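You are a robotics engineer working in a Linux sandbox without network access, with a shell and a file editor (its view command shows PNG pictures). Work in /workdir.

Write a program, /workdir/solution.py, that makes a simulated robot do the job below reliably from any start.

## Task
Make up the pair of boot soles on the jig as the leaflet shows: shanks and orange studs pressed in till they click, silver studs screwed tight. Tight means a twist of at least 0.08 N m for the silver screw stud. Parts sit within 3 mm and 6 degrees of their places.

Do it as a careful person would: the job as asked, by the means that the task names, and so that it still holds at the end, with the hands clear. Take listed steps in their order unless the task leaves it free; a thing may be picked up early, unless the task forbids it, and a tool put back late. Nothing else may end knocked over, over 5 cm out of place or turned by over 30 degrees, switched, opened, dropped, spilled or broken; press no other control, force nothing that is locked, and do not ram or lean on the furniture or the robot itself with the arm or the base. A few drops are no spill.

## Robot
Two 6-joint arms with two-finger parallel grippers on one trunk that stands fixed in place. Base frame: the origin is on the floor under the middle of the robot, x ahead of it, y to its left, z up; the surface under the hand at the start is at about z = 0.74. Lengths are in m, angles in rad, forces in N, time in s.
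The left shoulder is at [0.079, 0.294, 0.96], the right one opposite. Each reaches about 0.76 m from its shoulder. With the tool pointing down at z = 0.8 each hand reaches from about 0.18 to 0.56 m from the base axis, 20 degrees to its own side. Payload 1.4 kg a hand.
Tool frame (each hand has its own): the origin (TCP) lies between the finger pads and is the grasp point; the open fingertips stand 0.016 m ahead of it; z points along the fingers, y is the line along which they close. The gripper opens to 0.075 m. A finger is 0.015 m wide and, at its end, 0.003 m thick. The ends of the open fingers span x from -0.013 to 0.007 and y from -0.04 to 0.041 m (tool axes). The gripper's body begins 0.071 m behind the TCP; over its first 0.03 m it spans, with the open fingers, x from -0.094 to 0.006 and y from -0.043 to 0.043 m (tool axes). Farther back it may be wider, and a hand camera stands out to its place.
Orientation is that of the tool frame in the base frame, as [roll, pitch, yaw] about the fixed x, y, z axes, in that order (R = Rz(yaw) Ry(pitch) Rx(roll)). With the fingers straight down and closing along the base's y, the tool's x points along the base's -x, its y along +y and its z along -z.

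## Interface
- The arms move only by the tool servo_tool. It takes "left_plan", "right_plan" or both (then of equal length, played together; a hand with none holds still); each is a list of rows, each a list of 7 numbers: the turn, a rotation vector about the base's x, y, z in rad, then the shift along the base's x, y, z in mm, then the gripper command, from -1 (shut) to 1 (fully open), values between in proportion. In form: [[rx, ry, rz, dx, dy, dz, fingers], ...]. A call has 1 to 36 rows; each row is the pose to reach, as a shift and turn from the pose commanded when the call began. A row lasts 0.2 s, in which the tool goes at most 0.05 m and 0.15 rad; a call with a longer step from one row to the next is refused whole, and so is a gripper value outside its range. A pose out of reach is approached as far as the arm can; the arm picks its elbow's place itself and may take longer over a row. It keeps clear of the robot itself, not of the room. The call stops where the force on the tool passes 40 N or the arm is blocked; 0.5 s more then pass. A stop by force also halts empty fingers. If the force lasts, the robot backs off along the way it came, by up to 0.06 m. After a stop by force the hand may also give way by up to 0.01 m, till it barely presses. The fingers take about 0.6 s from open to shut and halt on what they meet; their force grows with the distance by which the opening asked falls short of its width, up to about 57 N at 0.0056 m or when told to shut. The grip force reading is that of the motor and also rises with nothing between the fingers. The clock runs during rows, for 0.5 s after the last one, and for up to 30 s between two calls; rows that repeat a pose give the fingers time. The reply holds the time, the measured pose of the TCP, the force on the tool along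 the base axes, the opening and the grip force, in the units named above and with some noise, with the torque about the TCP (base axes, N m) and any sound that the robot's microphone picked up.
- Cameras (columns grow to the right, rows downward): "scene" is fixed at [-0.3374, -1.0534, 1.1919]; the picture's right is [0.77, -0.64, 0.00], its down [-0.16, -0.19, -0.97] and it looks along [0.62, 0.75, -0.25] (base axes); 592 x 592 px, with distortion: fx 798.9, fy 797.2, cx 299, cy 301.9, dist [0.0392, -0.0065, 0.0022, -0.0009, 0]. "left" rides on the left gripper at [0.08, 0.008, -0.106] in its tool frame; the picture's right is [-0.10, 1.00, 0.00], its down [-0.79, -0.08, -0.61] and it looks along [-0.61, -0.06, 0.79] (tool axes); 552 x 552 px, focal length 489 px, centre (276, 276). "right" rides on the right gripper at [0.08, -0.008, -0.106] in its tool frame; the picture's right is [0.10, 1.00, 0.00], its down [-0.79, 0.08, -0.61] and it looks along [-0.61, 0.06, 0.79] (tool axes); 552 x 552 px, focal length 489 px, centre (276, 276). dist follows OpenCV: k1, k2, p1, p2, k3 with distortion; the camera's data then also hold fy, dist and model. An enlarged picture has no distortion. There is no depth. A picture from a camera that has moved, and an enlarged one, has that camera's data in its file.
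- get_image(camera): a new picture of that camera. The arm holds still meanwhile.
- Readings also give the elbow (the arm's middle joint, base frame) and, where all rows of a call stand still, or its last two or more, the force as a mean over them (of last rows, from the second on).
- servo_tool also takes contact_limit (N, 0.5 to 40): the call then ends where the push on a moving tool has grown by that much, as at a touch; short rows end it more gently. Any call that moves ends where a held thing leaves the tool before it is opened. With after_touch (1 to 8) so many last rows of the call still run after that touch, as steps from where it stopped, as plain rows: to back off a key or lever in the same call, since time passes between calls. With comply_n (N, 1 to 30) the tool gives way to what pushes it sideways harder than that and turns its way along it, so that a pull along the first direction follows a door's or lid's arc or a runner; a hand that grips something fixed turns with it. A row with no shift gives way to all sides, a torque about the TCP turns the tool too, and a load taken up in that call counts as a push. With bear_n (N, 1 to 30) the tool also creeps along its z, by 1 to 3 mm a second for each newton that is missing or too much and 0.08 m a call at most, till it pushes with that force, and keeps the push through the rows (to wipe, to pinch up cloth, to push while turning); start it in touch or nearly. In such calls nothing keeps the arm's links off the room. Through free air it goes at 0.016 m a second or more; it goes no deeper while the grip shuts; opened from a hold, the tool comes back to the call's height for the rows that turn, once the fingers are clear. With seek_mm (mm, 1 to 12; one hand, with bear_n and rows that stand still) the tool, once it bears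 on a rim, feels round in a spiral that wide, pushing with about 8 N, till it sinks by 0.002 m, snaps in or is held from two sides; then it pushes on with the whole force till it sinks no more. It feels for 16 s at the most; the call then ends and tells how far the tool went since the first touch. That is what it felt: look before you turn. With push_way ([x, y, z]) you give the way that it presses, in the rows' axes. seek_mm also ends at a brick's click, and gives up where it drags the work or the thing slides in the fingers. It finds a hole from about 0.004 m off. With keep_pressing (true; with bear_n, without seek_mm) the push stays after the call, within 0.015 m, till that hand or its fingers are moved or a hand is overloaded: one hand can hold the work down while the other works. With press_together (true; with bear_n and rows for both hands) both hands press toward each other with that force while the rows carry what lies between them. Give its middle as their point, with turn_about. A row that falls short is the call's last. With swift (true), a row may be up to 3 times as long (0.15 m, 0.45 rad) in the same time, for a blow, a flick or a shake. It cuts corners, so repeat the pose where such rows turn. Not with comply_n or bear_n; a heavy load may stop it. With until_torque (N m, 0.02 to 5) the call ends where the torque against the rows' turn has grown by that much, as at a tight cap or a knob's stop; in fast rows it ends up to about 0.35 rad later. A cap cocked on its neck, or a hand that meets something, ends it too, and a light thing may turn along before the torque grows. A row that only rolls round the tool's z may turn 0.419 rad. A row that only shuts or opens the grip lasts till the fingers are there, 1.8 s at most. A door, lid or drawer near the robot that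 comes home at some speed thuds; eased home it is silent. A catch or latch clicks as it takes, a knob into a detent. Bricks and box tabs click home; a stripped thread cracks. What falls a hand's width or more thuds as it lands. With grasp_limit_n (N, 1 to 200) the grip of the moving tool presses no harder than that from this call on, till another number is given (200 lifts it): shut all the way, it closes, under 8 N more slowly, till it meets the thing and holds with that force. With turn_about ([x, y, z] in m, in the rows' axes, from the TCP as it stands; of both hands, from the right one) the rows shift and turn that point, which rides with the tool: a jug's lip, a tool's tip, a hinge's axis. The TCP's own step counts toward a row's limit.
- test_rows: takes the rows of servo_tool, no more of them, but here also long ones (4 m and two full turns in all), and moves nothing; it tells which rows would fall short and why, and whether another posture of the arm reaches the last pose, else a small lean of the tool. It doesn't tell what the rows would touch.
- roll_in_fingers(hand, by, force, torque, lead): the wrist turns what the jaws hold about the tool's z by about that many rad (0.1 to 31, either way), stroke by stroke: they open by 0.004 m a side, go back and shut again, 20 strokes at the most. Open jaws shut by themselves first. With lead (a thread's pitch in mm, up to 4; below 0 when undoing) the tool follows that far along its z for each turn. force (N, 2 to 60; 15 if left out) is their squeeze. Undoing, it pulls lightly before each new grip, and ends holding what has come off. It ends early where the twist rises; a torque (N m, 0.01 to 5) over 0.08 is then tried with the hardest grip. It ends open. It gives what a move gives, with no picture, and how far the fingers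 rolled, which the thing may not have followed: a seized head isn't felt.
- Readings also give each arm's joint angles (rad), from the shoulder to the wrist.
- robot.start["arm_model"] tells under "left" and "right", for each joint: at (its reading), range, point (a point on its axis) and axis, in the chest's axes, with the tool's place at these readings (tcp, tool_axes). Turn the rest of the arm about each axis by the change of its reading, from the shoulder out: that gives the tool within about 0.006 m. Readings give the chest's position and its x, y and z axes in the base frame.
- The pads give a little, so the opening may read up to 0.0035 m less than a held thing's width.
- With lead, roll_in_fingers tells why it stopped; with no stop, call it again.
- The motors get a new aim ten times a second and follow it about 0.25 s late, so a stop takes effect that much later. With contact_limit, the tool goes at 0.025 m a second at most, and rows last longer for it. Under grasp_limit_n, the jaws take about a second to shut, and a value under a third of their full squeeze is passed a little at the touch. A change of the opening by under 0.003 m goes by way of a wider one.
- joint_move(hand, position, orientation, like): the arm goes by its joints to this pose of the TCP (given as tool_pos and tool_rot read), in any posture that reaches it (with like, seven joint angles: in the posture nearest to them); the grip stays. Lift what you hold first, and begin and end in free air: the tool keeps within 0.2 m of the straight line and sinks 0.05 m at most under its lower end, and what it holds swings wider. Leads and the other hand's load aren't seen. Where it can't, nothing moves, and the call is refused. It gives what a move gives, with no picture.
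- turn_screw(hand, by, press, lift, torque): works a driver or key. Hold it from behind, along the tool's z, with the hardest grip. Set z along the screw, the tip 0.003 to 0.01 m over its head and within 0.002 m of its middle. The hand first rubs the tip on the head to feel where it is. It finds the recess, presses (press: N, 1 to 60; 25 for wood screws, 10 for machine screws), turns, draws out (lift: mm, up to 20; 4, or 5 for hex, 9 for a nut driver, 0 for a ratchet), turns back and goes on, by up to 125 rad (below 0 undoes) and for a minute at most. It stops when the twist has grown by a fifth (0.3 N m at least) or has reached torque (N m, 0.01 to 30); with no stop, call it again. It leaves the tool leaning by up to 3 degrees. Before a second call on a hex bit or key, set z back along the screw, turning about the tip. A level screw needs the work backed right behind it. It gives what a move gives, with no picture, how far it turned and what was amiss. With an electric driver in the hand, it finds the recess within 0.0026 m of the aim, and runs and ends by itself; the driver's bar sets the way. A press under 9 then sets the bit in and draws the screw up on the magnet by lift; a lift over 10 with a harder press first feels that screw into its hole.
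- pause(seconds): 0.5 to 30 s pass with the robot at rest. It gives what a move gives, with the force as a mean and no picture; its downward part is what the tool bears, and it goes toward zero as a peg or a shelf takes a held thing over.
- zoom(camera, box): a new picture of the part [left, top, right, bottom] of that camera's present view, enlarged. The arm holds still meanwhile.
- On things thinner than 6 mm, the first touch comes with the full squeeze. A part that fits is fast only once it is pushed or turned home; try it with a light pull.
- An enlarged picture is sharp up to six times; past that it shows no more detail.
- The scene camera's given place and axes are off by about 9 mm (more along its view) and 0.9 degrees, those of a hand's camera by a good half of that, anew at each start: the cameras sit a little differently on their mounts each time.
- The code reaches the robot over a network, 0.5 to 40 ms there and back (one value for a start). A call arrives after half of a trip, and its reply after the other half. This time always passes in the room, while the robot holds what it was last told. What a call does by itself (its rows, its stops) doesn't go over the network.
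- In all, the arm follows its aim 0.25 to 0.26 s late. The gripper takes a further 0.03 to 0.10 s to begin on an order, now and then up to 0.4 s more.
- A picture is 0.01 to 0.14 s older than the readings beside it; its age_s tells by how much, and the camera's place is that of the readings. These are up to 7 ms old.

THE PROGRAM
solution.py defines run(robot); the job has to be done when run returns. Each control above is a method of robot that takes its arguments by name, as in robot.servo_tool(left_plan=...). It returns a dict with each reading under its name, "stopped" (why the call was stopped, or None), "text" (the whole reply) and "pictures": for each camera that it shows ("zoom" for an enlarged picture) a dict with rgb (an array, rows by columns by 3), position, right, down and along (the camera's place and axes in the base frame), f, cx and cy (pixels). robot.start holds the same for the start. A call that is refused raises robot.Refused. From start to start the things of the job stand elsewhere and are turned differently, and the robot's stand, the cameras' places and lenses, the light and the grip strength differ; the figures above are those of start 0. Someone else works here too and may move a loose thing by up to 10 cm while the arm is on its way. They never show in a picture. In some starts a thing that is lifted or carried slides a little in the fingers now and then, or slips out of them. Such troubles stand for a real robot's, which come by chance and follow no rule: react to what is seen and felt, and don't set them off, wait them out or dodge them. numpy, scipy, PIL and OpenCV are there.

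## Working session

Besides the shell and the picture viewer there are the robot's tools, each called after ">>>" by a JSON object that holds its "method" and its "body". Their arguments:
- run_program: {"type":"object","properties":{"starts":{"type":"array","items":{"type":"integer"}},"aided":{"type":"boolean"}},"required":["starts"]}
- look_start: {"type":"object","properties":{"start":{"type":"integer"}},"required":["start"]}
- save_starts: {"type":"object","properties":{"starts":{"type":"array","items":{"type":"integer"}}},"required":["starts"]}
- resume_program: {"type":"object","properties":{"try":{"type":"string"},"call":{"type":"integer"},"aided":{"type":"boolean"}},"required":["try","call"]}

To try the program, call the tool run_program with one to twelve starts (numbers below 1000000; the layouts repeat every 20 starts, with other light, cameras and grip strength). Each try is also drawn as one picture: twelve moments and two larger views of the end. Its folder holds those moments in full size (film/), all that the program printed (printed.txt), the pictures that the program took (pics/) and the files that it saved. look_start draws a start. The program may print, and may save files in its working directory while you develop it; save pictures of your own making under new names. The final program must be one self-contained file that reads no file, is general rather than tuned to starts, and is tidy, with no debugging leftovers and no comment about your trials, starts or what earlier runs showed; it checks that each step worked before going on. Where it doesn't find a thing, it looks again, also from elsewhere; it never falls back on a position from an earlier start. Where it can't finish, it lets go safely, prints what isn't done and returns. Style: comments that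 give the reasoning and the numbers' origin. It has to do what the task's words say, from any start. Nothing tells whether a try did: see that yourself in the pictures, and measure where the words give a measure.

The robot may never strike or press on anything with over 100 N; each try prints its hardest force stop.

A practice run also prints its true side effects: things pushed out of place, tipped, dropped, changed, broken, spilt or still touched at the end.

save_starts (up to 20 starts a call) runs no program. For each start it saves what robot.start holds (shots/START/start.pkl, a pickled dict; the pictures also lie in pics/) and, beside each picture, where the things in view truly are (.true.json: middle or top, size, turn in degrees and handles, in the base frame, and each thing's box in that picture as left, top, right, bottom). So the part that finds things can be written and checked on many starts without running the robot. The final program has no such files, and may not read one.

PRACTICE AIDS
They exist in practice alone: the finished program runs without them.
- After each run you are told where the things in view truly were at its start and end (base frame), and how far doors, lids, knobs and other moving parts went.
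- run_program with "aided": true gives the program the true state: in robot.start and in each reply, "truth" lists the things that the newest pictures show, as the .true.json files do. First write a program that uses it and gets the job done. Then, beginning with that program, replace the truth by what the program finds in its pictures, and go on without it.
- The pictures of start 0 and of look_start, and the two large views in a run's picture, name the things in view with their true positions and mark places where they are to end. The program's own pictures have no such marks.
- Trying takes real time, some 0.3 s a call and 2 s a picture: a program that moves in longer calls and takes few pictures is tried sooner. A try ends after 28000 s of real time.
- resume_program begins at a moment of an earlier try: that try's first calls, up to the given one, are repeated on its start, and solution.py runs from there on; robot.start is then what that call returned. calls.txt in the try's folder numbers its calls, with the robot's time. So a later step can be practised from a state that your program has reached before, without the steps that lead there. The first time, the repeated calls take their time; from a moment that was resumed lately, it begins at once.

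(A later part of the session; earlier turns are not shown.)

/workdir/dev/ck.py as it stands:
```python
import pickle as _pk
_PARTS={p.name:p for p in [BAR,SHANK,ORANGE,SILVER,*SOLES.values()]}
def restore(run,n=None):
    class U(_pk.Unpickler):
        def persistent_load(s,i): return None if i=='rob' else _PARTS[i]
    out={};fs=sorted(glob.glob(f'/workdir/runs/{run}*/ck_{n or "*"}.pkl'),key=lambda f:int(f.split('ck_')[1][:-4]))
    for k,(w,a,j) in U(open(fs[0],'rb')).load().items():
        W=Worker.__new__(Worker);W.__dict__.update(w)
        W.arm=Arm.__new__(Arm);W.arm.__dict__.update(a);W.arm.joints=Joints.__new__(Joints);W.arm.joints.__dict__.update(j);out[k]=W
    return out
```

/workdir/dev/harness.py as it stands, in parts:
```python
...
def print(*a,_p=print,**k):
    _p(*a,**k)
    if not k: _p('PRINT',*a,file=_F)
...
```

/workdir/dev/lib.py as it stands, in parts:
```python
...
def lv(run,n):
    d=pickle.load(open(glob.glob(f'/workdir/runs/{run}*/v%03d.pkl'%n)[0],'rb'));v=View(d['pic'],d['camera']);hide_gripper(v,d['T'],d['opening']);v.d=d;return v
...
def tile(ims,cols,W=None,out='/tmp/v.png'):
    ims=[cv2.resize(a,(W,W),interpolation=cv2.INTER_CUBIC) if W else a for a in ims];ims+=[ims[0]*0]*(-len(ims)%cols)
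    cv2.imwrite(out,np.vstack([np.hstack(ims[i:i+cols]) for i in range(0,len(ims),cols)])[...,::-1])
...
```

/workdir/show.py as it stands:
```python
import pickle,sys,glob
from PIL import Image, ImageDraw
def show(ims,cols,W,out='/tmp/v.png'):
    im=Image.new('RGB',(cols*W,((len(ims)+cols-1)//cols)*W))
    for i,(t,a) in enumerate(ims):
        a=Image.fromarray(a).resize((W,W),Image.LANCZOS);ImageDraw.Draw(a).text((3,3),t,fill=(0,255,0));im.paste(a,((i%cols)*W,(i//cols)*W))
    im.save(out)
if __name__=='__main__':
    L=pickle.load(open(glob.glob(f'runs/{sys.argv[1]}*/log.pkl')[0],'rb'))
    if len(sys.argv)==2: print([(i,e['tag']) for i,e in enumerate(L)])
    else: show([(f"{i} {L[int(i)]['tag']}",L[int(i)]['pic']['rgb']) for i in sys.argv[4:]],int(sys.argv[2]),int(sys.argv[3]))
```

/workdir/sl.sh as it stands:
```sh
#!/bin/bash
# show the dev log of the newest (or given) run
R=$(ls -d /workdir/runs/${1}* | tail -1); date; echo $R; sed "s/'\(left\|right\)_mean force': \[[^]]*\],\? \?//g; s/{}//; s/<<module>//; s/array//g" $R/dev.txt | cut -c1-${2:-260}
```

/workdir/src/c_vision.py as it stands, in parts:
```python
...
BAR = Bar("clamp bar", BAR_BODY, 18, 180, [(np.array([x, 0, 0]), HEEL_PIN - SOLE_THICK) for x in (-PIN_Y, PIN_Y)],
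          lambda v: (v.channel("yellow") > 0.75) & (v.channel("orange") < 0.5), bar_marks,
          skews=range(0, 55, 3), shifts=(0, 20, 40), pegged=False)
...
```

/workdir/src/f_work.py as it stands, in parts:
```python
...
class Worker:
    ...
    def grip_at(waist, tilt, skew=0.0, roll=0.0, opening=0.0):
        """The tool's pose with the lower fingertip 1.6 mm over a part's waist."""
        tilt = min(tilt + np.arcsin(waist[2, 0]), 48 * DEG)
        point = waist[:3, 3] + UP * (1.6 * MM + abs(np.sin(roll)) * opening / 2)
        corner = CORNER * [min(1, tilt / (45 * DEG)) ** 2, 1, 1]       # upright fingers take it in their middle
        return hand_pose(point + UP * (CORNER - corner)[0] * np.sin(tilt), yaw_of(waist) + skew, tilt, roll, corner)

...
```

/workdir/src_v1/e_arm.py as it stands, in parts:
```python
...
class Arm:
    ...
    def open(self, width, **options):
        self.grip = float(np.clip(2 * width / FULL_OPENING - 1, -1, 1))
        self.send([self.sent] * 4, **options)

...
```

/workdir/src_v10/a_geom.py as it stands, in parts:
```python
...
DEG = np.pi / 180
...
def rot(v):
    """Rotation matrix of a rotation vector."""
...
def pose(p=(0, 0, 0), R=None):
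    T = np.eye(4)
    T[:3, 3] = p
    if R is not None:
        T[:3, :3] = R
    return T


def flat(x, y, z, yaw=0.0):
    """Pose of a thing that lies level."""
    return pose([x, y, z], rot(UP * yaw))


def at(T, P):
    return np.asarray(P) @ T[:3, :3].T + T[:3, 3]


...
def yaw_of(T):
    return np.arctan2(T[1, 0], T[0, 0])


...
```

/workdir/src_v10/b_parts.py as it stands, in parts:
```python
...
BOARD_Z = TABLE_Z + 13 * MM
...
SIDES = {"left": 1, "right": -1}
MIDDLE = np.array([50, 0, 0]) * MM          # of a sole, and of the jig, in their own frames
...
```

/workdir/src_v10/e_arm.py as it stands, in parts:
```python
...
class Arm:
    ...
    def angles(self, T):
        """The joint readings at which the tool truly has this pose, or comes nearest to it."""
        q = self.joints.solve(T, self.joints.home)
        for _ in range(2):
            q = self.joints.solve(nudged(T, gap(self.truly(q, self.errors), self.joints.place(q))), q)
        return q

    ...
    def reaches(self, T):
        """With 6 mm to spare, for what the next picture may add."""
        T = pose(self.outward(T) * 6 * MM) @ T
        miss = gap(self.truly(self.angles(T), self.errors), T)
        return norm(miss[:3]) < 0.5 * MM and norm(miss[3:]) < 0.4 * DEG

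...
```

>>> {"method": "run_program", "body": {"starts": [40,41,42,43,44,45,46,47,48,49,50,52]}}

```text
start 40: the program ran to its end; ended at 680 s after 357 calls; force stops 0; side effects: none; picture: runs/036_start40/film.png
truly, at the start (base frame, m): left boot sole middle [0.575, 0.362, 0.757], turned -92.0 degrees; right boot sole middle [0.552, -0.437, 0.757], turned -84.0 degrees; yellow clamp bar middle [0.645, -0.313, 0.758], turned -86.0 degrees; black shank middle [0.616, 0.234, 0.754], turned 0.0 degrees; orange stud middle [0.521, 0.209, 0.756], turned -90.0 degrees; orange stud middle [0.52, 0.259, 0.756], turned -90.0 degrees; orange stud middle [0.566, 0.209, 0.756], turned -90.0 degrees; orange stud middle [0.565, 0.259, 0.756], turned -90.0 degrees; silver screw stud middle [0.476, 0.208, 0.757], turned -90.0 degrees; silver screw stud middle [0.475, 0.258, 0.757], turned -90.0 degrees; black shank middle [0.584, -0.306, 0.754], turned 4.0 degrees; orange stud middle [0.488, -0.288, 0.756], turned -86.0 degrees; orange stud middle [0.491, -0.337, 0.756], turned -86.0 degrees; orange stud middle [0.533, -0.285, 0.756], turned -86.0 degrees; orange stud middle [0.536, -0.335, 0.756], turned -86.0 degrees; silver screw stud middle [0.443, -0.29, 0.757], turned -86.0 degrees
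truly, at the end (base frame, m): left boot sole middle [0.567, 0.068, 0.756], turned -90.0 degrees; right boot sole middle [0.567, -0.039, 0.756], turned -90.0 degrees; yellow clamp bar middle [0.558, 0.017, 0.77], turned 37.0 degrees; black shank middle [0.616, 0.234, 0.754], turned 0.0 degrees; orange stud middle [0.521, 0.209, 0.756], turned -90.0 degrees; orange stud middle [0.52, 0.259, 0.756], turned -90.0 degrees; orange stud middle [0.566, 0.209, 0.756], turned -90.0 degrees; orange stud middle [0.565, 0.259, 0.756], turned -90.0 degrees; silver screw stud middle [0.476, 0.208, 0.757], turned -90.0 degrees; silver screw stud middle [0.475, 0.258, 0.757], turned -90.0 degrees; black shank middle [0.584, -0.306, 0.754], turned 4.0 degrees; orange stud middle [0.488, -0.288, 0.756], turned -86.0 degrees; orange stud middle [0.491, -0.337, 0.756], turned -86.0 degrees; orange stud middle [0.533, -0.285, 0.756], turned -86.0 degrees; orange stud middle [0.536, -0.335, 0.756], turned -86.0 degrees; silver screw stud middle [0.443, -0.29, 0.757], turned -86.0 degrees
TEST: let go at [500.1 -10.0 825.8]
Trying again: the right arm was stopped: the held thing left the tool.
Trying again: the clamp bar stood on its edge.
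Trying again: the clamp bar is no longer where it was seen.
Trying again: the clamp bar stood on its edge.
Trying again: the clamp bar stood on its edge.
Trying again: the clamp bar stood on its edge.
Trying again: the clamp bar stood on its edge.
Trying again: the clamp bar stood on its edge.
Trying again: the clamp bar stood on its edge.
Trying again: the clamp bar stood on its edge.
Trying again: the clamp bar stood on its edge.
Stopped, because the clamp bar stood on its edge. Not done or not finished: the clamp bar, right shank, left shank, left orange studs, right orange studs, right silver studs, left silver studs

start 41: the program ran to its end; ended at 224 s after 121 calls; force stops 0; side effects: none; picture: runs/036_start41/film.png
truly, at the start (base frame, m): left boot sole middle [0.567, 0.364, 0.757], turned -86.0 degrees; right boot sole middle [0.543, -0.435, 0.757], turned -88.0 degrees; yellow clamp bar middle [0.643, -0.317, 0.758], turned -90.0 degrees; black shank middle [0.62, 0.24, 0.754], turned 6.0 degrees; orange stud middle [0.527, 0.206, 0.756], turned -84.0 degrees; orange stud middle [0.523, 0.256, 0.756], turned -84.0 degrees; orange stud middle [0.572, 0.211, 0.756], turned -84.0 degrees; orange stud middle [0.567, 0.26, 0.756], turned -84.0 degrees; silver screw stud middle [0.483, 0.202, 0.757], turned -84.0 degrees; silver screw stud middle [0.478, 0.251, 0.757], turned -84.0 degrees; black shank middle [0.583, -0.307, 0.754], turned 0.0 degrees; orange stud middle [0.488, -0.282, 0.756], turned -90.0 degrees; orange stud middle [0.488, -0.332, 0.756], turned -90.0 degrees; orange stud middle [0.533, -0.282, 0.756], turned -90.0 degrees; orange stud middle [0.533, -0.332, 0.756], turned -90.0 degrees; silver screw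 stud middle [0.443, -0.282, 0.757], turned -90.0 degrees
truly, at the end (base frame, m): left boot sole middle [0.567, 0.068, 0.756], turned -90.0 degrees; right boot sole middle [0.567, -0.039, 0.756], turned -90.0 degrees; yellow clamp bar middle [0.511, 0.015, 0.766], turned 90.0 degrees; black shank middle [0.62, 0.24, 0.754], turned 6.0 degrees; orange stud middle [0.527, 0.206, 0.756], turned -84.0 degrees; orange stud middle [0.523, 0.256, 0.756], turned -84.0 degrees; orange stud middle [0.572, 0.211, 0.756], turned -84.0 degrees; silver screw stud middle [0.483, 0.202, 0.757], turned -84.0 degrees; silver screw stud middle [0.478, 0.251, 0.757], turned -84.0 degrees; black shank middle [0.583, -0.307, 0.754], turned 0.0 degrees; orange stud middle [0.488, -0.282, 0.756], turned -90.0 degrees; orange stud middle [0.488, -0.332, 0.756], turned -90.0 degrees; orange stud middle [0.533, -0.282, 0.756], turned -90.0 degrees; orange stud middle [0.533, -0.332, 0.756], turned -90.0 degrees; silver screw stud middle [0.443, -0.282, 0.757], turned -90.0 degrees; silver screw stud middle [0.443, -0.332, 0.757], turned -90.0 degrees
Trying again: the clamp bar lay askew.
TEST: let go at [596.4 -182.0 811.1]
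Trying again: the right arm was stopped: the held thing left the tool.

start 42: the program ran to its end; ended at 595 s after 308 calls; force stops 0; side effects: none; picture: runs/036_start42/film.png
truly, at the start (base frame, m): left boot sole middle [0.557, 0.375, 0.757], turned -85.0 degrees; right boot sole middle [0.561, -0.442, 0.757], turned -87.0 degrees; yellow clamp bar middle [0.658, -0.322, 0.758], turned -89.0 degrees; black shank middle [0.612, 0.253, 0.754], turned 7.0 degrees; orange stud middle [0.521, 0.216, 0.756], turned -83.0 degrees; orange stud middle [0.515, 0.266, 0.756], turned -83.0 degrees; orange stud middle [0.566, 0.222, 0.756], turned -83.0 degrees; orange stud middle [0.56, 0.271, 0.756], turned -83.0 degrees; silver screw stud middle [0.476, 0.211, 0.757], turned -83.0 degrees; silver screw stud middle [0.47, 0.26, 0.757], turned -83.0 degrees; black shank middle [0.598, -0.313, 0.754], turned 1.0 degrees; orange stud middle [0.502, -0.291, 0.756], turned -89.0 degrees; orange stud middle [0.504, -0.341, 0.756], turned -89.0 degrees; orange stud middle [0.547, -0.29, 0.756], turned -89.0 degrees; orange stud middle [0.549, -0.34, 0.756], turned -89.0 degrees; silver screw stud middle [0.457, -0.292, 0.757], turned -89.0 degrees
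truly, at the end (base frame, m): left boot sole middle [0.567, 0.068, 0.756], turned -90.0 degrees; right boot sole middle [0.567, -0.039, 0.756], turned -90.0 degrees; yellow clamp bar middle [0.532, 0.005, 0.757], turned 3.0 degrees; silver screw stud middle [0.476, 0.211, 0.757], turned -83.0 degrees; black shank middle [0.598, -0.313, 0.754], turned 1.0 degrees; orange stud middle [0.502, -0.291, 0.756], turned -89.0 degrees; orange stud middle [0.504, -0.341, 0.756], turned -89.0 degrees; orange stud middle [0.547, -0.29, 0.756], turned -89.0 degrees; orange stud middle [0.549, -0.34, 0.756], turned -89.0 degrees; silver screw stud middle [0.457, -0.292, 0.757], turned -89.0 degrees; silver screw stud middle [0.459, -0.342, 0.757], turned -89.0 degrees; left sole board middle [0.564, 0.317, 0.746], turned -83.0 degrees; right sole board middle [0.56, -0.384, 0.746], turned -89.0 degrees
Trying again: the clamp bar lay askew.
TEST: let go at [503.6 -18.0 821.7]
Trying again: the right arm was stopped: the held thing left the tool.
Trying again: the clamp bar stood on its edge.
Trying again: the clamp bar is no longer where it was seen.
Trying again: the clamp bar stood on its edge.
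Trying again: the clamp bar stood on its edge.
Trying again: the clamp bar stood on its edge.
Trying again: the clamp bar stood on its edge.
Trying again: the clamp bar let the fingers close to 10 mm.
Trying again: the clamp bar stood on its edge.
Trying again: the clamp bar is no longer where it was seen.
Stopped, because the clamp bar left no room for a finger. Not done or not finished: the clamp bar, right shank, left shank, left orange studs, right orange studs, right silver studs, left silver studs

start 43: the program ran to its end; ended at 323 s after 182 calls; force stops 0; side effects: none; picture: runs/036_start43/film.png
truly, at the start (base frame, m): left boot sole middle [0.581, 0.353, 0.757], turned -97.0 degrees; right boot sole middle [0.567, -0.428, 0.757], turned -88.0 degrees; yellow clamp bar middle [0.667, -0.31, 0.758], turned -90.0 degrees; black shank middle [0.61, 0.222, 0.754], turned -5.0 degrees; orange stud middle [0.513, 0.205, 0.756], turned -95.0 degrees; orange stud middle [0.517, 0.255, 0.756], turned -95.0 degrees; orange stud middle [0.558, 0.201, 0.756], turned -95.0 degrees; orange stud middle [0.562, 0.251, 0.756], turned -95.0 degrees; silver screw stud middle [0.468, 0.209, 0.757], turned -95.0 degrees; silver screw stud middle [0.472, 0.258, 0.757], turned -95.0 degrees; black shank middle [0.607, -0.3, 0.754], turned 0.0 degrees; orange stud middle [0.512, -0.275, 0.756], turned -90.0 degrees; orange stud middle [0.512, -0.325, 0.756], turned -90.0 degrees; orange stud middle [0.557, -0.275, 0.756], turned -90.0 degrees; orange stud middle [0.557, -0.325, 0.756], turned -90.0 degrees; silver screw stud middle [0.467, -0.275, 0.757], turned -90.0 degrees
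truly, at the end (base frame, m): left boot sole middle [0.567, 0.068, 0.756], turned -90.0 degrees; right boot sole middle [0.567, -0.039, 0.756], turned -90.0 degrees; yellow clamp bar middle [0.51, 0.015, 0.766], turned 90.0 degrees; black shank middle [0.61, 0.222, 0.754], turned -5.0 degrees; orange stud middle [0.513, 0.205, 0.756], turned -95.0 degrees; orange stud middle [0.517, 0.255, 0.756], turned -95.0 degrees; orange stud middle [0.558, 0.201, 0.756], turned -95.0 degrees; orange stud middle [0.562, 0.251, 0.756], turned -95.0 degrees; silver screw stud middle [0.468, 0.209, 0.757], turned -95.0 degrees; silver screw stud middle [0.472, 0.258, 0.757], turned -95.0 degrees; black shank middle [0.607, -0.3, 0.754], turned 0.0 degrees; orange stud middle [0.512, -0.275, 0.756], turned -90.0 degrees; orange stud middle [0.512, -0.325, 0.756], turned -90.0 degrees; orange stud middle [0.557, -0.275, 0.756], turned -90.0 degrees; orange stud middle [0.557, -0.325, 0.756], turned -90.0 degrees; silver screw stud middle [0.467, -0.275, 0.757], turned -90.0 degrees
Trying again: the clamp bar lay askew.
TEST: let go at [588.2 -124.4 810.5]
Trying again: the right arm was stopped: the held thing left the tool.
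Trying again: the clamp bar let the fingers close to 0 mm.
Trying again: the clamp bar let the fingers close to 0 mm.
Trying again: the clamp bar let the fingers close to 0 mm.

start 44: the program ran to its end; ended at 233 s after 128 calls; force stops 0; side effects: none; picture: runs/036_start44/film.png
truly, at the start (base frame, m): left boot sole middle [0.567, 0.343, 0.757], turned -92.0 degrees; right boot sole middle [0.558, -0.436, 0.757], turned -88.0 degrees; yellow clamp bar middle [0.658, -0.318, 0.758], turned -90.0 degrees; black shank middle [0.607, 0.215, 0.754], turned 0.0 degrees; orange stud middle [0.512, 0.19, 0.756], turned -90.0 degrees; orange stud middle [0.512, 0.24, 0.756], turned -90.0 degrees; orange stud middle [0.557, 0.19, 0.756], turned -90.0 degrees; orange stud middle [0.557, 0.24, 0.756], turned -90.0 degrees; silver screw stud middle [0.467, 0.19, 0.757], turned -90.0 degrees; silver screw stud middle [0.467, 0.24, 0.757], turned -90.0 degrees; black shank middle [0.598, -0.308, 0.754], turned 0.0 degrees; orange stud middle [0.503, -0.284, 0.756], turned -90.0 degrees; orange stud middle [0.503, -0.334, 0.756], turned -90.0 degrees; orange stud middle [0.548, -0.284, 0.756], turned -90.0 degrees; orange stud middle [0.548, -0.334, 0.756], turned -90.0 degrees; silver screw stud middle [0.458, -0.284, 0.757], turned -90.0 degrees
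truly, at the end (base frame, m): left boot sole middle [0.567, 0.068, 0.756], turned -90.0 degrees; right boot sole middle [0.567, -0.039, 0.756], turned -90.0 degrees; yellow clamp bar middle [0.511, 0.015, 0.766], turned 90.0 degrees; black shank middle [0.607, 0.215, 0.754], turned 0.0 degrees; orange stud middle [0.512, 0.19, 0.756], turned -90.0 degrees; orange stud middle [0.512, 0.24, 0.756], turned -90.0 degrees; silver screw stud middle [0.467, 0.19, 0.757], turned -90.0 degrees; silver screw stud middle [0.467, 0.24, 0.757], turned -90.0 degrees; black shank middle [0.598, -0.308, 0.754], turned 0.0 degrees; orange stud middle [0.503, -0.284, 0.756], turned -90.0 degrees; orange stud middle [0.503, -0.334, 0.756], turned -90.0 degrees; orange stud middle [0.548, -0.284, 0.756], turned -90.0 degrees; orange stud middle [0.548, -0.334, 0.756], turned -90.0 degrees; silver screw stud middle [0.458, -0.284, 0.757], turned -90.0 degrees; silver screw stud middle [0.458, -0.334, 0.757], turned -90.0 degrees; sole jig middle [0.567, 0.015, 0.758], turned -90.0 degrees
Trying again: the clamp bar lay askew.
TEST: let go at [600.8 -213.0 814.5]
Trying again: the right arm was stopped: the held thing left the tool.

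start 45: the program ran to its end; ended at 342 s after 180 calls; force stops 0; side effects: none; picture: runs/036_start45/film.png
truly, at the start (base frame, m): left boot sole middle [0.567, 0.343, 0.757], turned -92.0 degrees; right boot sole middle [0.555, -0.433, 0.757], turned -86.0 degrees; yellow clamp bar middle [0.651, -0.313, 0.758], turned -88.0 degrees; black shank middle [0.607, 0.215, 0.754], turned 0.0 degrees; orange stud middle [0.512, 0.19, 0.756], turned -90.0 degrees; orange stud middle [0.512, 0.24, 0.756], turned -90.0 degrees; orange stud middle [0.557, 0.19, 0.756], turned -90.0 degrees; orange stud middle [0.557, 0.24, 0.756], turned -90.0 degrees; silver screw stud middle [0.467, 0.19, 0.757], turned -90.0 degrees; silver screw stud middle [0.467, 0.24, 0.757], turned -90.0 degrees; black shank middle [0.591, -0.304, 0.754], turned 2.0 degrees; orange stud middle [0.495, -0.282, 0.756], turned -88.0 degrees; orange stud middle [0.497, -0.332, 0.756], turned -88.0 degrees; orange stud middle [0.54, -0.281, 0.756], turned -88.0 degrees; orange stud middle [0.542, -0.331, 0.756], turned -88.0 degrees; silver screw stud middle [0.45, -0.284, 0.757], turned -88.0 degrees
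truly, at the end (base frame, m): left boot sole middle [0.567, 0.068, 0.756], turned -90.0 degrees; right boot sole middle [0.567, -0.039, 0.756], turned -90.0 degrees; yellow clamp bar middle [0.511, 0.015, 0.766], turned 90.0 degrees; orange stud middle [0.512, 0.19, 0.756], turned -90.0 degrees; orange stud middle [0.512, 0.24, 0.756], turned -90.0 degrees; silver screw stud middle [0.467, 0.19, 0.757], turned -90.0 degrees; silver screw stud middle [0.467, 0.24, 0.757], turned -90.0 degrees; black shank middle [0.591, -0.304, 0.754], turned 2.0 degrees; orange stud middle [0.495, -0.282, 0.756], turned -88.0 degrees; orange stud middle [0.497, -0.332, 0.756], turned -88.0 degrees; orange stud middle [0.54, -0.281, 0.756], turned -88.0 degrees; orange stud middle [0.542, -0.331, 0.756], turned -88.0 degrees; silver screw stud middle [0.45, -0.284, 0.757], turned -88.0 degrees; silver screw stud middle [0.452, -0.334, 0.757], turned -88.0 degrees; sole jig middle [0.567, 0.015, 0.758], turned -90.0 degrees; left sole board middle [0.567, 0.285, 0.746], turned -90.0 degrees
Trying again: the clamp bar lay askew.
TEST: let go at [541.1 -89.6 819.1]
Trying again: the right arm was stopped: the held thing left the tool.
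Trying again: the clamp bar left no room for a finger.
Trying again: the clamp bar left no room for a finger.
Trying again: the clamp bar left no room for a finger.

start 46: the program ran to its end; ended at 254 s after 141 calls; force stops 0; side effects: none; picture: runs/036_start46/film.png
truly, at the start (base frame, m): left boot sole middle [0.567, 0.343, 0.757], turned -92.0 degrees; right boot sole middle [0.557, -0.437, 0.757], turned -86.0 degrees; yellow clamp bar middle [0.653, -0.317, 0.758], turned -88.0 degrees; black shank middle [0.607, 0.215, 0.754], turned 0.0 degrees; orange stud middle [0.512, 0.19, 0.756], turned -90.0 degrees; orange stud middle [0.512, 0.24, 0.756], turned -90.0 degrees; orange stud middle [0.557, 0.19, 0.756], turned -90.0 degrees; orange stud middle [0.557, 0.24, 0.756], turned -90.0 degrees; silver screw stud middle [0.467, 0.19, 0.757], turned -90.0 degrees; silver screw stud middle [0.467, 0.24, 0.757], turned -90.0 degrees; black shank middle [0.593, -0.308, 0.754], turned 2.0 degrees; orange stud middle [0.497, -0.286, 0.756], turned -88.0 degrees; orange stud middle [0.499, -0.336, 0.756], turned -88.0 degrees; orange stud middle [0.542, -0.285, 0.756], turned -88.0 degrees; orange stud middle [0.544, -0.335, 0.756], turned -88.0 degrees; silver screw stud middle [0.452, -0.287, 0.757], turned -88.0 degrees
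truly, at the end (base frame, m): left boot sole middle [0.567, 0.069, 0.756], turned -90.0 degrees; right boot sole middle [0.567, -0.039, 0.756], turned -90.0 degrees; yellow clamp bar middle [0.51, 0.015, 0.766], turned 90.0 degrees; black shank middle [0.607, 0.215, 0.754], turned 0.0 degrees; orange stud middle [0.512, 0.19, 0.756], turned -90.0 degrees; orange stud middle [0.512, 0.24, 0.756], turned -90.0 degrees; orange stud middle [0.557, 0.19, 0.756], turned -90.0 degrees; orange stud middle [0.557, 0.24, 0.756], turned -90.0 degrees; silver screw stud middle [0.467, 0.19, 0.757], turned -90.0 degrees; silver screw stud middle [0.467, 0.24, 0.757], turned -90.0 degrees; black shank middle [0.593, -0.308, 0.754], turned 2.0 degrees; orange stud middle [0.497, -0.286, 0.756], turned -88.0 degrees; orange stud middle [0.499, -0.336, 0.756], turned -88.0 degrees; orange stud middle [0.542, -0.285, 0.756], turned -88.0 degrees; orange stud middle [0.544, -0.335, 0.756], turned -88.0 degrees; silver screw stud middle [0.452, -0.287, 0.757], turned -88.0 degrees
Trying again: the left arm was stopped: stopped in row 12 (left hand): the held thing left the tool; the commanded pose is now the measured one.
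Trying again: the clamp bar lay askew.
TEST: let go at [599.1 -156.7 817.0]
Trying again: the right arm was stopped: the held thing left the tool.

start 47: the program ran to its end; ended at 218 s after 121 calls; force stops 0; side effects: none; picture: runs/036_start47/film.png
truly, at the start (base frame, m): left boot sole middle [0.567, 0.343, 0.757], turned -92.0 degrees; right boot sole middle [0.557, -0.429, 0.757], turned -82.0 degrees; yellow clamp bar middle [0.644, -0.301, 0.758], turned -84.0 degrees; black shank middle [0.607, 0.215, 0.754], turned 0.0 degrees; orange stud middle [0.512, 0.19, 0.756], turned -90.0 degrees; orange stud middle [0.512, 0.24, 0.756], turned -90.0 degrees; orange stud middle [0.557, 0.19, 0.756], turned -90.0 degrees; orange stud middle [0.557, 0.24, 0.756], turned -90.0 degrees; silver screw stud middle [0.467, 0.19, 0.757], turned -90.0 degrees; silver screw stud middle [0.467, 0.24, 0.757], turned -90.0 degrees; black shank middle [0.584, -0.297, 0.754], turned 6.0 degrees; orange stud middle [0.486, -0.282, 0.756], turned -84.0 degrees; orange stud middle [0.492, -0.332, 0.756], turned -84.0 degrees; orange stud middle [0.531, -0.278, 0.756], turned -84.0 degrees; orange stud middle [0.536, -0.327, 0.756], turned -84.0 degrees; silver screw stud middle [0.442, -0.287, 0.757], turned -84.0 degrees
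truly, at the end (base frame, m): left boot sole middle [0.567, 0.069, 0.756], turned -90.0 degrees; right boot sole middle [0.566, -0.039, 0.756], turned -90.0 degrees; yellow clamp bar middle [0.51, 0.014, 0.766], turned 90.0 degrees; black shank middle [0.607, 0.215, 0.754], turned 0.0 degrees; orange stud middle [0.512, 0.19, 0.756], turned -90.0 degrees; orange stud middle [0.512, 0.24, 0.756], turned -90.0 degrees; silver screw stud middle [0.467, 0.19, 0.757], turned -90.0 degrees; silver screw stud middle [0.467, 0.24, 0.757], turned -90.0 degrees; black shank middle [0.584, -0.297, 0.754], turned 6.0 degrees; orange stud middle [0.486, -0.282, 0.756], turned -84.0 degrees; orange stud middle [0.492, -0.332, 0.756], turned -84.0 degrees; orange stud middle [0.531, -0.278, 0.756], turned -84.0 degrees; orange stud middle [0.536, -0.327, 0.756], turned -84.0 degrees; silver screw stud middle [0.442, -0.287, 0.757], turned -84.0 degrees; silver screw stud middle [0.447, -0.337, 0.757], turned -84.0 degrees; sole jig middle [0.567, 0.015, 0.758], turned -90.0 degrees
TEST: let go at [579.7 -125.3 815.3]
Trying again: the right arm was stopped: the held thing left the tool.

start 48: the program ran to its end; ended at 409 s after 210 calls; force stops 0; side effects: none; picture: runs/036_start48/film.png
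truly, at the start (base frame, m): left boot sole middle [0.556, 0.37, 0.757], turned -86.0 degrees; right boot sole middle [0.567, -0.428, 0.757], turned -88.0 degrees; yellow clamp bar middle [0.667, -0.31, 0.758], turned -90.0 degrees; black shank middle [0.61, 0.247, 0.754], turned 6.0 degrees; orange stud middle [0.519, 0.212, 0.756], turned -84.0 degrees; orange stud middle [0.513, 0.262, 0.756], turned -84.0 degrees; orange stud middle [0.563, 0.217, 0.756], turned -84.0 degrees; orange stud middle [0.558, 0.267, 0.756], turned -84.0 degrees; silver screw stud middle [0.474, 0.207, 0.757], turned -84.0 degrees; silver screw stud middle [0.468, 0.257, 0.757], turned -84.0 degrees; black shank middle [0.607, -0.3, 0.754], turned 0.0 degrees; orange stud middle [0.512, -0.275, 0.756], turned -90.0 degrees; orange stud middle [0.512, -0.325, 0.756], turned -90.0 degrees; orange stud middle [0.557, -0.275, 0.756], turned -90.0 degrees; orange stud middle [0.557, -0.325, 0.756], turned -90.0 degrees; silver screw stud middle [0.467, -0.275, 0.757], turned -90.0 degrees
truly, at the end (base frame, m): left boot sole middle [0.567, 0.069, 0.756], turned -90.0 degrees; right boot sole middle [0.567, -0.039, 0.756], turned -90.0 degrees; yellow clamp bar middle [0.537, -0.006, 0.77], turned 80.0 degrees; black shank middle [0.61, 0.247, 0.754], turned 6.0 degrees; orange stud middle [0.513, 0.262, 0.756], turned -84.0 degrees; silver screw stud middle [0.474, 0.207, 0.757], turned -84.0 degrees; silver screw stud middle [0.468, 0.257, 0.757], turned -84.0 degrees; black shank middle [0.607, -0.3, 0.754], turned 0.0 degrees; orange stud middle [0.512, -0.275, 0.756], turned -90.0 degrees; orange stud middle [0.512, -0.325, 0.756], turned -90.0 degrees; orange stud middle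 [0.557, -0.275, 0.756], turned -90.0 degrees; orange stud middle [0.557, -0.325, 0.756], turned -90.0 degrees; silver screw stud middle [0.467, -0.275, 0.757], turned -90.0 degrees; silver screw stud middle [0.467, -0.325, 0.757], turned -90.0 degrees; left sole board middle [0.563, 0.312, 0.746], turned -84.0 degrees; right sole board middle [0.567, -0.37, 0.746], turned -90.0 degrees
Trying again: the clamp bar lay askew.
Trying again: the clamp bar lay askew.
TEST: let go at [509.9 -29.8 812.4]
Trying again: the right arm was stopped: the held thing left the tool.
Trying again: the clamp bar is no longer where it was seen.
Trying again: the clamp bar is no longer where it was seen.
Trying again: the clamp bar is no longer where it was seen.
Trying again: the clamp bar stood on its edge.
Trying again: the clamp bar is no longer where it was seen.
Trying again: the clamp bar is no longer where it was seen.
Trying again: the clamp bar stood on its edge.
Trying again: the clamp bar is no longer where it was seen.
Stopped, because the clamp bar stood on its edge. Not done or not finished: the clamp bar, right shank, left shank, left orange studs, right orange studs, right silver studs, left silver studs

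start 49: the program ran to its end; ended at 253 s after 138 calls; force stops 0; side effects: none; picture: runs/036_start49/film.png
truly, at the start (base frame, m): left boot sole middle [0.576, 0.35, 0.757], turned -94.0 degrees; right boot sole middle [0.568, -0.438, 0.757], turned -85.0 degrees; yellow clamp bar middle [0.662, -0.315, 0.758], turned -87.0 degrees; black shank middle [0.611, 0.22, 0.754], turned -2.0 degrees; orange stud middle [0.516, 0.199, 0.756], turned -92.0 degrees; orange stud middle [0.517, 0.249, 0.756], turned -92.0 degrees; orange stud middle [0.561, 0.197, 0.756], turned -92.0 degrees; orange stud middle [0.562, 0.247, 0.756], turned -92.0 degrees; silver screw stud middle [0.471, 0.2, 0.757], turned -92.0 degrees; silver screw stud middle [0.472, 0.25, 0.757], turned -92.0 degrees; black shank middle [0.601, -0.308, 0.754], turned 3.0 degrees; orange stud middle [0.505, -0.288, 0.756], turned -87.0 degrees; orange stud middle [0.508, -0.338, 0.756], turned -87.0 degrees; orange stud middle [0.55, -0.286, 0.756], turned -87.0 degrees; orange stud middle [0.553, -0.336, 0.756], turned -87.0 degrees; silver screw stud middle [0.46, -0.29, 0.757], turned -87.0 degrees
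truly, at the end (base frame, m): left boot sole middle [0.567, 0.069, 0.756], turned -90.0 degrees; right boot sole middle [0.567, -0.039, 0.756], turned -90.0 degrees; yellow clamp bar middle [0.511, 0.015, 0.766], turned 90.0 degrees; black shank middle [0.611, 0.22, 0.754], turned -2.0 degrees; orange stud middle [0.516, 0.199, 0.756], turned -92.0 degrees; orange stud middle [0.517, 0.249, 0.756], turned -92.0 degrees; silver screw stud middle [0.471, 0.2, 0.757], turned -92.0 degrees; silver screw stud middle [0.472, 0.25, 0.757], turned -92.0 degrees; black shank middle [0.601, -0.308, 0.754], turned 3.0 degrees; orange stud middle [0.505, -0.288, 0.756], turned -87.0 degrees; orange stud middle [0.508, -0.338, 0.756], turned -87.0 degrees; orange stud middle [0.55, -0.286, 0.756], turned -87.0 degrees; orange stud middle [0.553, -0.336, 0.756], turned -87.0 degrees; silver screw stud middle [0.46, -0.29, 0.757], turned -87.0 degrees; silver screw stud middle [0.463, -0.34, 0.757], turned -87.0 degrees; sole jig middle [0.567, 0.015, 0.758], turned -90.0 degrees
Trying again: the clamp bar lay askew.
TEST: let go at [608.4 -153.5 805.3]
Trying again: the right arm was stopped: the held thing left the tool.
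Trying again: the clamp bar is no longer where it was seen.

start 50: the program ran to its end; ended at 243 s after 130 calls; force stops 0; side effects: none; picture: runs/036_start50/film.png
truly, at the start (base frame, m): left boot sole middle [0.565, 0.368, 0.757], turned -89.0 degrees; right boot sole middle [0.552, -0.439, 0.757], turned -86.0 degrees; yellow clamp bar middle [0.649, -0.318, 0.758], turned -88.0 degrees; black shank middle [0.611, 0.241, 0.754], turned 3.0 degrees; orange stud middle [0.517, 0.212, 0.756], turned -87.0 degrees; orange stud middle [0.515, 0.262, 0.756], turned -87.0 degrees; orange stud middle [0.562, 0.214, 0.756], turned -87.0 degrees; orange stud middle [0.56, 0.264, 0.756], turned -87.0 degrees; silver screw stud middle [0.472, 0.21, 0.757], turned -87.0 degrees; silver screw stud middle [0.47, 0.26, 0.757], turned -87.0 degrees; black shank middle [0.588, -0.31, 0.754], turned 2.0 degrees; orange stud middle [0.493, -0.287, 0.756], turned -88.0 degrees; orange stud middle [0.494, -0.337, 0.756], turned -88.0 degrees; orange stud middle [0.538, -0.286, 0.756], turned -88.0 degrees; orange stud middle [0.539, -0.336, 0.756], turned -88.0 degrees; silver screw stud middle [0.448, -0.289, 0.757], turned -88.0 degrees
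truly, at the end (base frame, m): left boot sole middle [0.567, 0.069, 0.756], turned -90.0 degrees; right boot sole middle [0.567, -0.039, 0.756], turned -90.0 degrees; yellow clamp bar middle [0.511, 0.015, 0.766], turned 90.0 degrees; black shank middle [0.611, 0.241, 0.754], turned 3.0 degrees; orange stud middle [0.517, 0.212, 0.756], turned -87.0 degrees; orange stud middle [0.515, 0.262, 0.756], turned -87.0 degrees; orange stud middle [0.56, 0.264, 0.756], turned -87.0 degrees; silver screw stud middle [0.472, 0.21, 0.757], turned -87.0 degrees; silver screw stud middle [0.47, 0.26, 0.757], turned -87.0 degrees; black shank middle [0.588, -0.31, 0.754], turned 2.0 degrees; orange stud middle [0.493, -0.287, 0.756], turned -88.0 degrees; orange stud middle [0.494, -0.337, 0.756], turned -88.0 degrees; orange stud middle [0.538, -0.286, 0.756], turned -88.0 degrees; orange stud middle [0.539, -0.336, 0.756], turned -88.0 degrees; silver screw stud middle [0.448, -0.289, 0.757], turned -88.0 degrees; silver screw stud middle [0.449, -0.339, 0.757], turned -88.0 degrees
TEST: let go at [538.1 -91.9 811.3]
Trying again: the right arm was stopped: the held thing left the tool.
Trying again: the clamp bar left no room for a finger.

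start 52: the program ran to its end; ended at 232 s after 129 calls; force stops 0; side effects: none; picture: runs/036_start52/film.png
truly, at the start (base frame, m): left boot sole middle [0.565, 0.347, 0.757], turned -91.0 degrees; right boot sole middle [0.55, -0.436, 0.757], turned -92.0 degrees; yellow clamp bar middle [0.659, -0.326, 0.758], turned -94.0 degrees; black shank middle [0.608, 0.22, 0.754], turned 1.0 degrees; orange stud middle [0.513, 0.193, 0.756], turned -89.0 degrees; orange stud middle [0.512, 0.243, 0.756], turned -89.0 degrees; orange stud middle [0.558, 0.194, 0.756], turned -89.0 degrees; orange stud middle [0.557, 0.244, 0.756], turned -89.0 degrees; silver screw stud middle [0.468, 0.193, 0.757], turned -89.0 degrees; silver screw stud middle [0.467, 0.242, 0.757], turned -89.0 degrees; black shank middle [0.6, -0.311, 0.754], turned -4.0 degrees; orange stud middle [0.507, -0.279, 0.756], turned -94.0 degrees; orange stud middle [0.503, -0.329, 0.756], turned -94.0 degrees; orange stud middle [0.552, -0.283, 0.756], turned -94.0 degrees; orange stud middle [0.548, -0.333, 0.756], turned -94.0 degrees; silver screw stud middle [0.462, -0.276, 0.757], turned -94.0 degrees
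truly, at the end (base frame, m): left boot sole middle [0.567, 0.069, 0.756], turned -90.0 degrees; right boot sole middle [0.567, -0.039, 0.756], turned -90.0 degrees; yellow clamp bar middle [0.51, 0.015, 0.766], turned -90.0 degrees; black shank middle [0.608, 0.22, 0.754], turned 1.0 degrees; orange stud middle [0.513, 0.193, 0.756], turned -89.0 degrees; orange stud middle [0.512, 0.243, 0.756], turned -89.0 degrees; orange stud middle [0.558, 0.194, 0.756], turned -89.0 degrees; orange stud middle [0.557, 0.244, 0.756], turned -89.0 degrees; silver screw stud middle [0.468, 0.193, 0.757], turned -89.0 degrees; silver screw stud middle [0.467, 0.242, 0.757], turned -89.0 degrees; black shank middle [0.6, -0.311, 0.754], turned -4.0 degrees; orange stud middle [0.507, -0.279, 0.756], turned -94.0 degrees; orange stud middle [0.503, -0.329, 0.756], turned -94.0 degrees; orange stud middle [0.552, -0.283, 0.756], turned -94.0 degrees; orange stud middle [0.548, -0.333, 0.756], turned -94.0 degrees; silver screw stud middle [0.462, -0.276, 0.757], turned -94.0 degrees
Trying again: the clamp bar lay askew.
TEST: let go at [621.2 -155.6 823.7]
Trying again: the right arm was stopped: the held thing left the tool.
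Trying again: the clamp bar is no longer where it was seen.
```

```bash
cd /workdir; ./sl.sh 036_start40 400 | awk '/stood on its edge/{n++} n==2' | grep -v 'fit fits_on\|search\|TEXT' | sed 's/ M \[[^]]*\]//; s/doubt \[[^]]*\]//; s/<give_up<take//' | cut -c1-190 | head -18; cat > /tmp/a.py <<'E'
exec(open('/workdir/dev/lib.py').read())
import re
ims=[]
for run in ('036_start40','036_start42','036_start48'):
    txt=open(f'/workdir/runs/{run}/dev.txt').read()
    ns=[int(re.findall(r"pic (\d+) ",t)[-1]) for t in txt.split('PRINT Trying again: the clamp bar stood')[:-1]]
    ns=(ns+ns)[:2]+ns[-2:]
    ims+=[lv(run,n).rgb for n in ns]
tile(ims,4,330)
E
python3 /tmp/a.py
```

```text
PRINT Trying again: the clamp bar stood on its edge.
   PLAN clamp bar turn 0 shift 0 [25.0 -0.0 -0.0]
#160 t=310.1  right go<take<once  (18, ([85.7, 181.8, -101.2])) -> [519.6 -1.8 799.8] F [-2.2, -2.4, 1.2] w 0.0357 0.0   4.5s
#161 pic 62 right ['see_loose', 'take'] 1.3s
   fit see_loose share 0.90 n 239 x [-9.1 14.2 -5.7 -3.0 0.4 3.0 -0.3 0.4]  T [509.4 6.9 768.2] [79.1 50.5 51.0]
#162 t=311.5  right go<poise<shove  (4, ([-0.1, -2.5, 23.8])) -> [518.5 -4.1 814.9] F [-0.8, 1.2, -1.0] w 0.0357 0.0   1.4s
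#163 t=313.5  right go<poise<shove  (7, ([0.3, 3.9, -11.3])) -> [519.4 0.1 813.7] F [-1.9, -0.7, 0.4] w 0.0001 43.7   1.8s
#164 t=315.9  right land<settle<poise  (9, ([1.3, 6.1, -13.1])) -> [520.5 6.4 799.7] F [-1.9, -1.6, 0.3] w 0.0001 43.8   2.4s
   LAND lead [1.5 1.0 -2.7] [-0.1 -0.1 -0.2] off [-0.1 0.3 -0.9] [0.1 0.2 -0.1]
#165 t=317.2  right press<shove<give_up  (4, ([-10.8, -7.8, -19.5])) -> [520.4 6.3 798.4] F [-2.3, -1.7, 4.2] w 0.0001 43.9   2.9s
   PRESS (4,)  moved [-0.1 -0.0 -1.3] [-0.2 0.2 -0.2]
#166 t=319.3  right shove  (8, ([27.3, -12.5, -0.0])) -> [539.8 -1.8 798.3] F [-3.8, -0.3, 4.5] w 0.0001 44.1   4.3s
```

View /tmp/v.png

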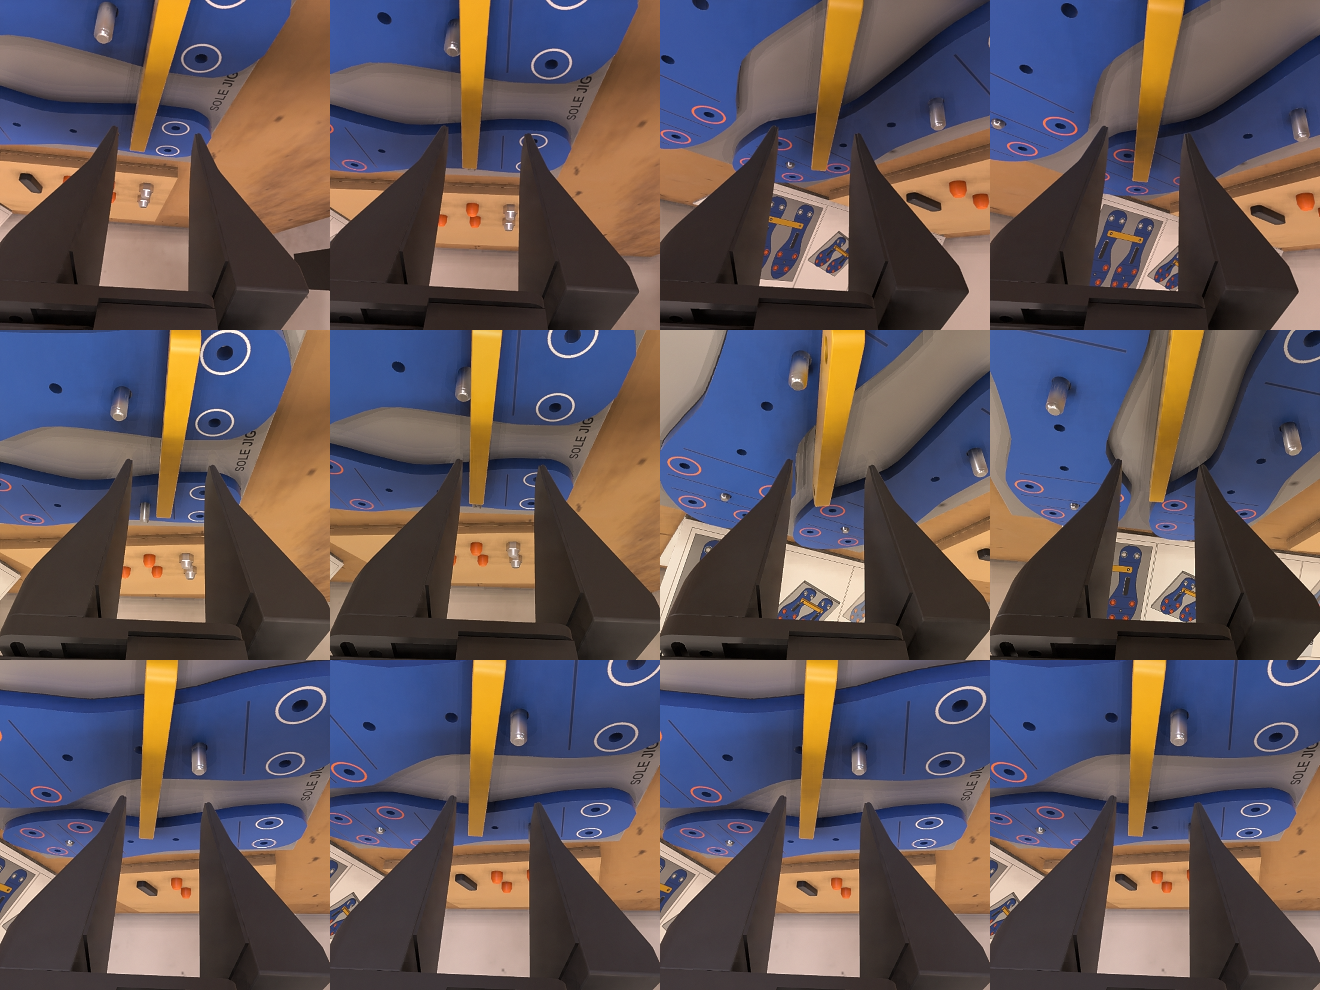

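```bash
cd /workdir && cat > /tmp/a.py <<'E'
exec(open('/workdir/dev/lib.py').read());exec(open('/workdir/dev/ck.py').read())
for run in ('036_start40','036_start48','036_start42'):
  for side in SIDES:
    W=restore(run)[side];x,y,_=at(W.tray,MIDDLE)
    out=[]
    for roll in (-40,40):
      out.append(''.join('+' if W.arm.reaches(flat(x,y,BOARD_Z+.009,yaw_of(W.tray))@pose(R=rot([roll*DEG,0,0]))@W.grip_at(BAR.waist,t*DEG)) else '-' for t in range(25,48,3)))
    print(run,side,round(x,3),round(y,3),out,W.arm.angles(flat(x,y,BOARD_Z+.009,yaw_of(W.tray))@pose(R=rot([-W.sign*40*DEG,0,0]))@W.grip_at(BAR.waist,30*DEG)))
E
python3 /tmp/a.py
```

```text
036_start40 left 0.568 0.377 ['++++++++', '++++++++'] [-0.407  1.037  1.279  0.444  0.762  0.03 ]
036_start40 right 0.542 -0.433 ['++++++++', '-+++++++'] [-0.524  1.217  0.889  0.919  0.744 -0.416]
036_start48 left 0.546 0.362 ['++++++++', '++++++++'] [-0.395  0.949  1.453  0.356  0.799 -0.078]
036_start48 right 0.567 -0.422 ['++++++++', '-+++++++'] [-0.486  1.193  0.949  0.788  0.795 -0.212]
036_start42 left 0.546 0.38 ['++++++++', '++++++++'] [-0.43   0.927  1.509  0.253  0.811  0.094]
036_start42 right 0.553 -0.449 ['++++++++', '-+++++++'] [-0.545  1.227  0.872  0.867  0.736 -0.261]
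```

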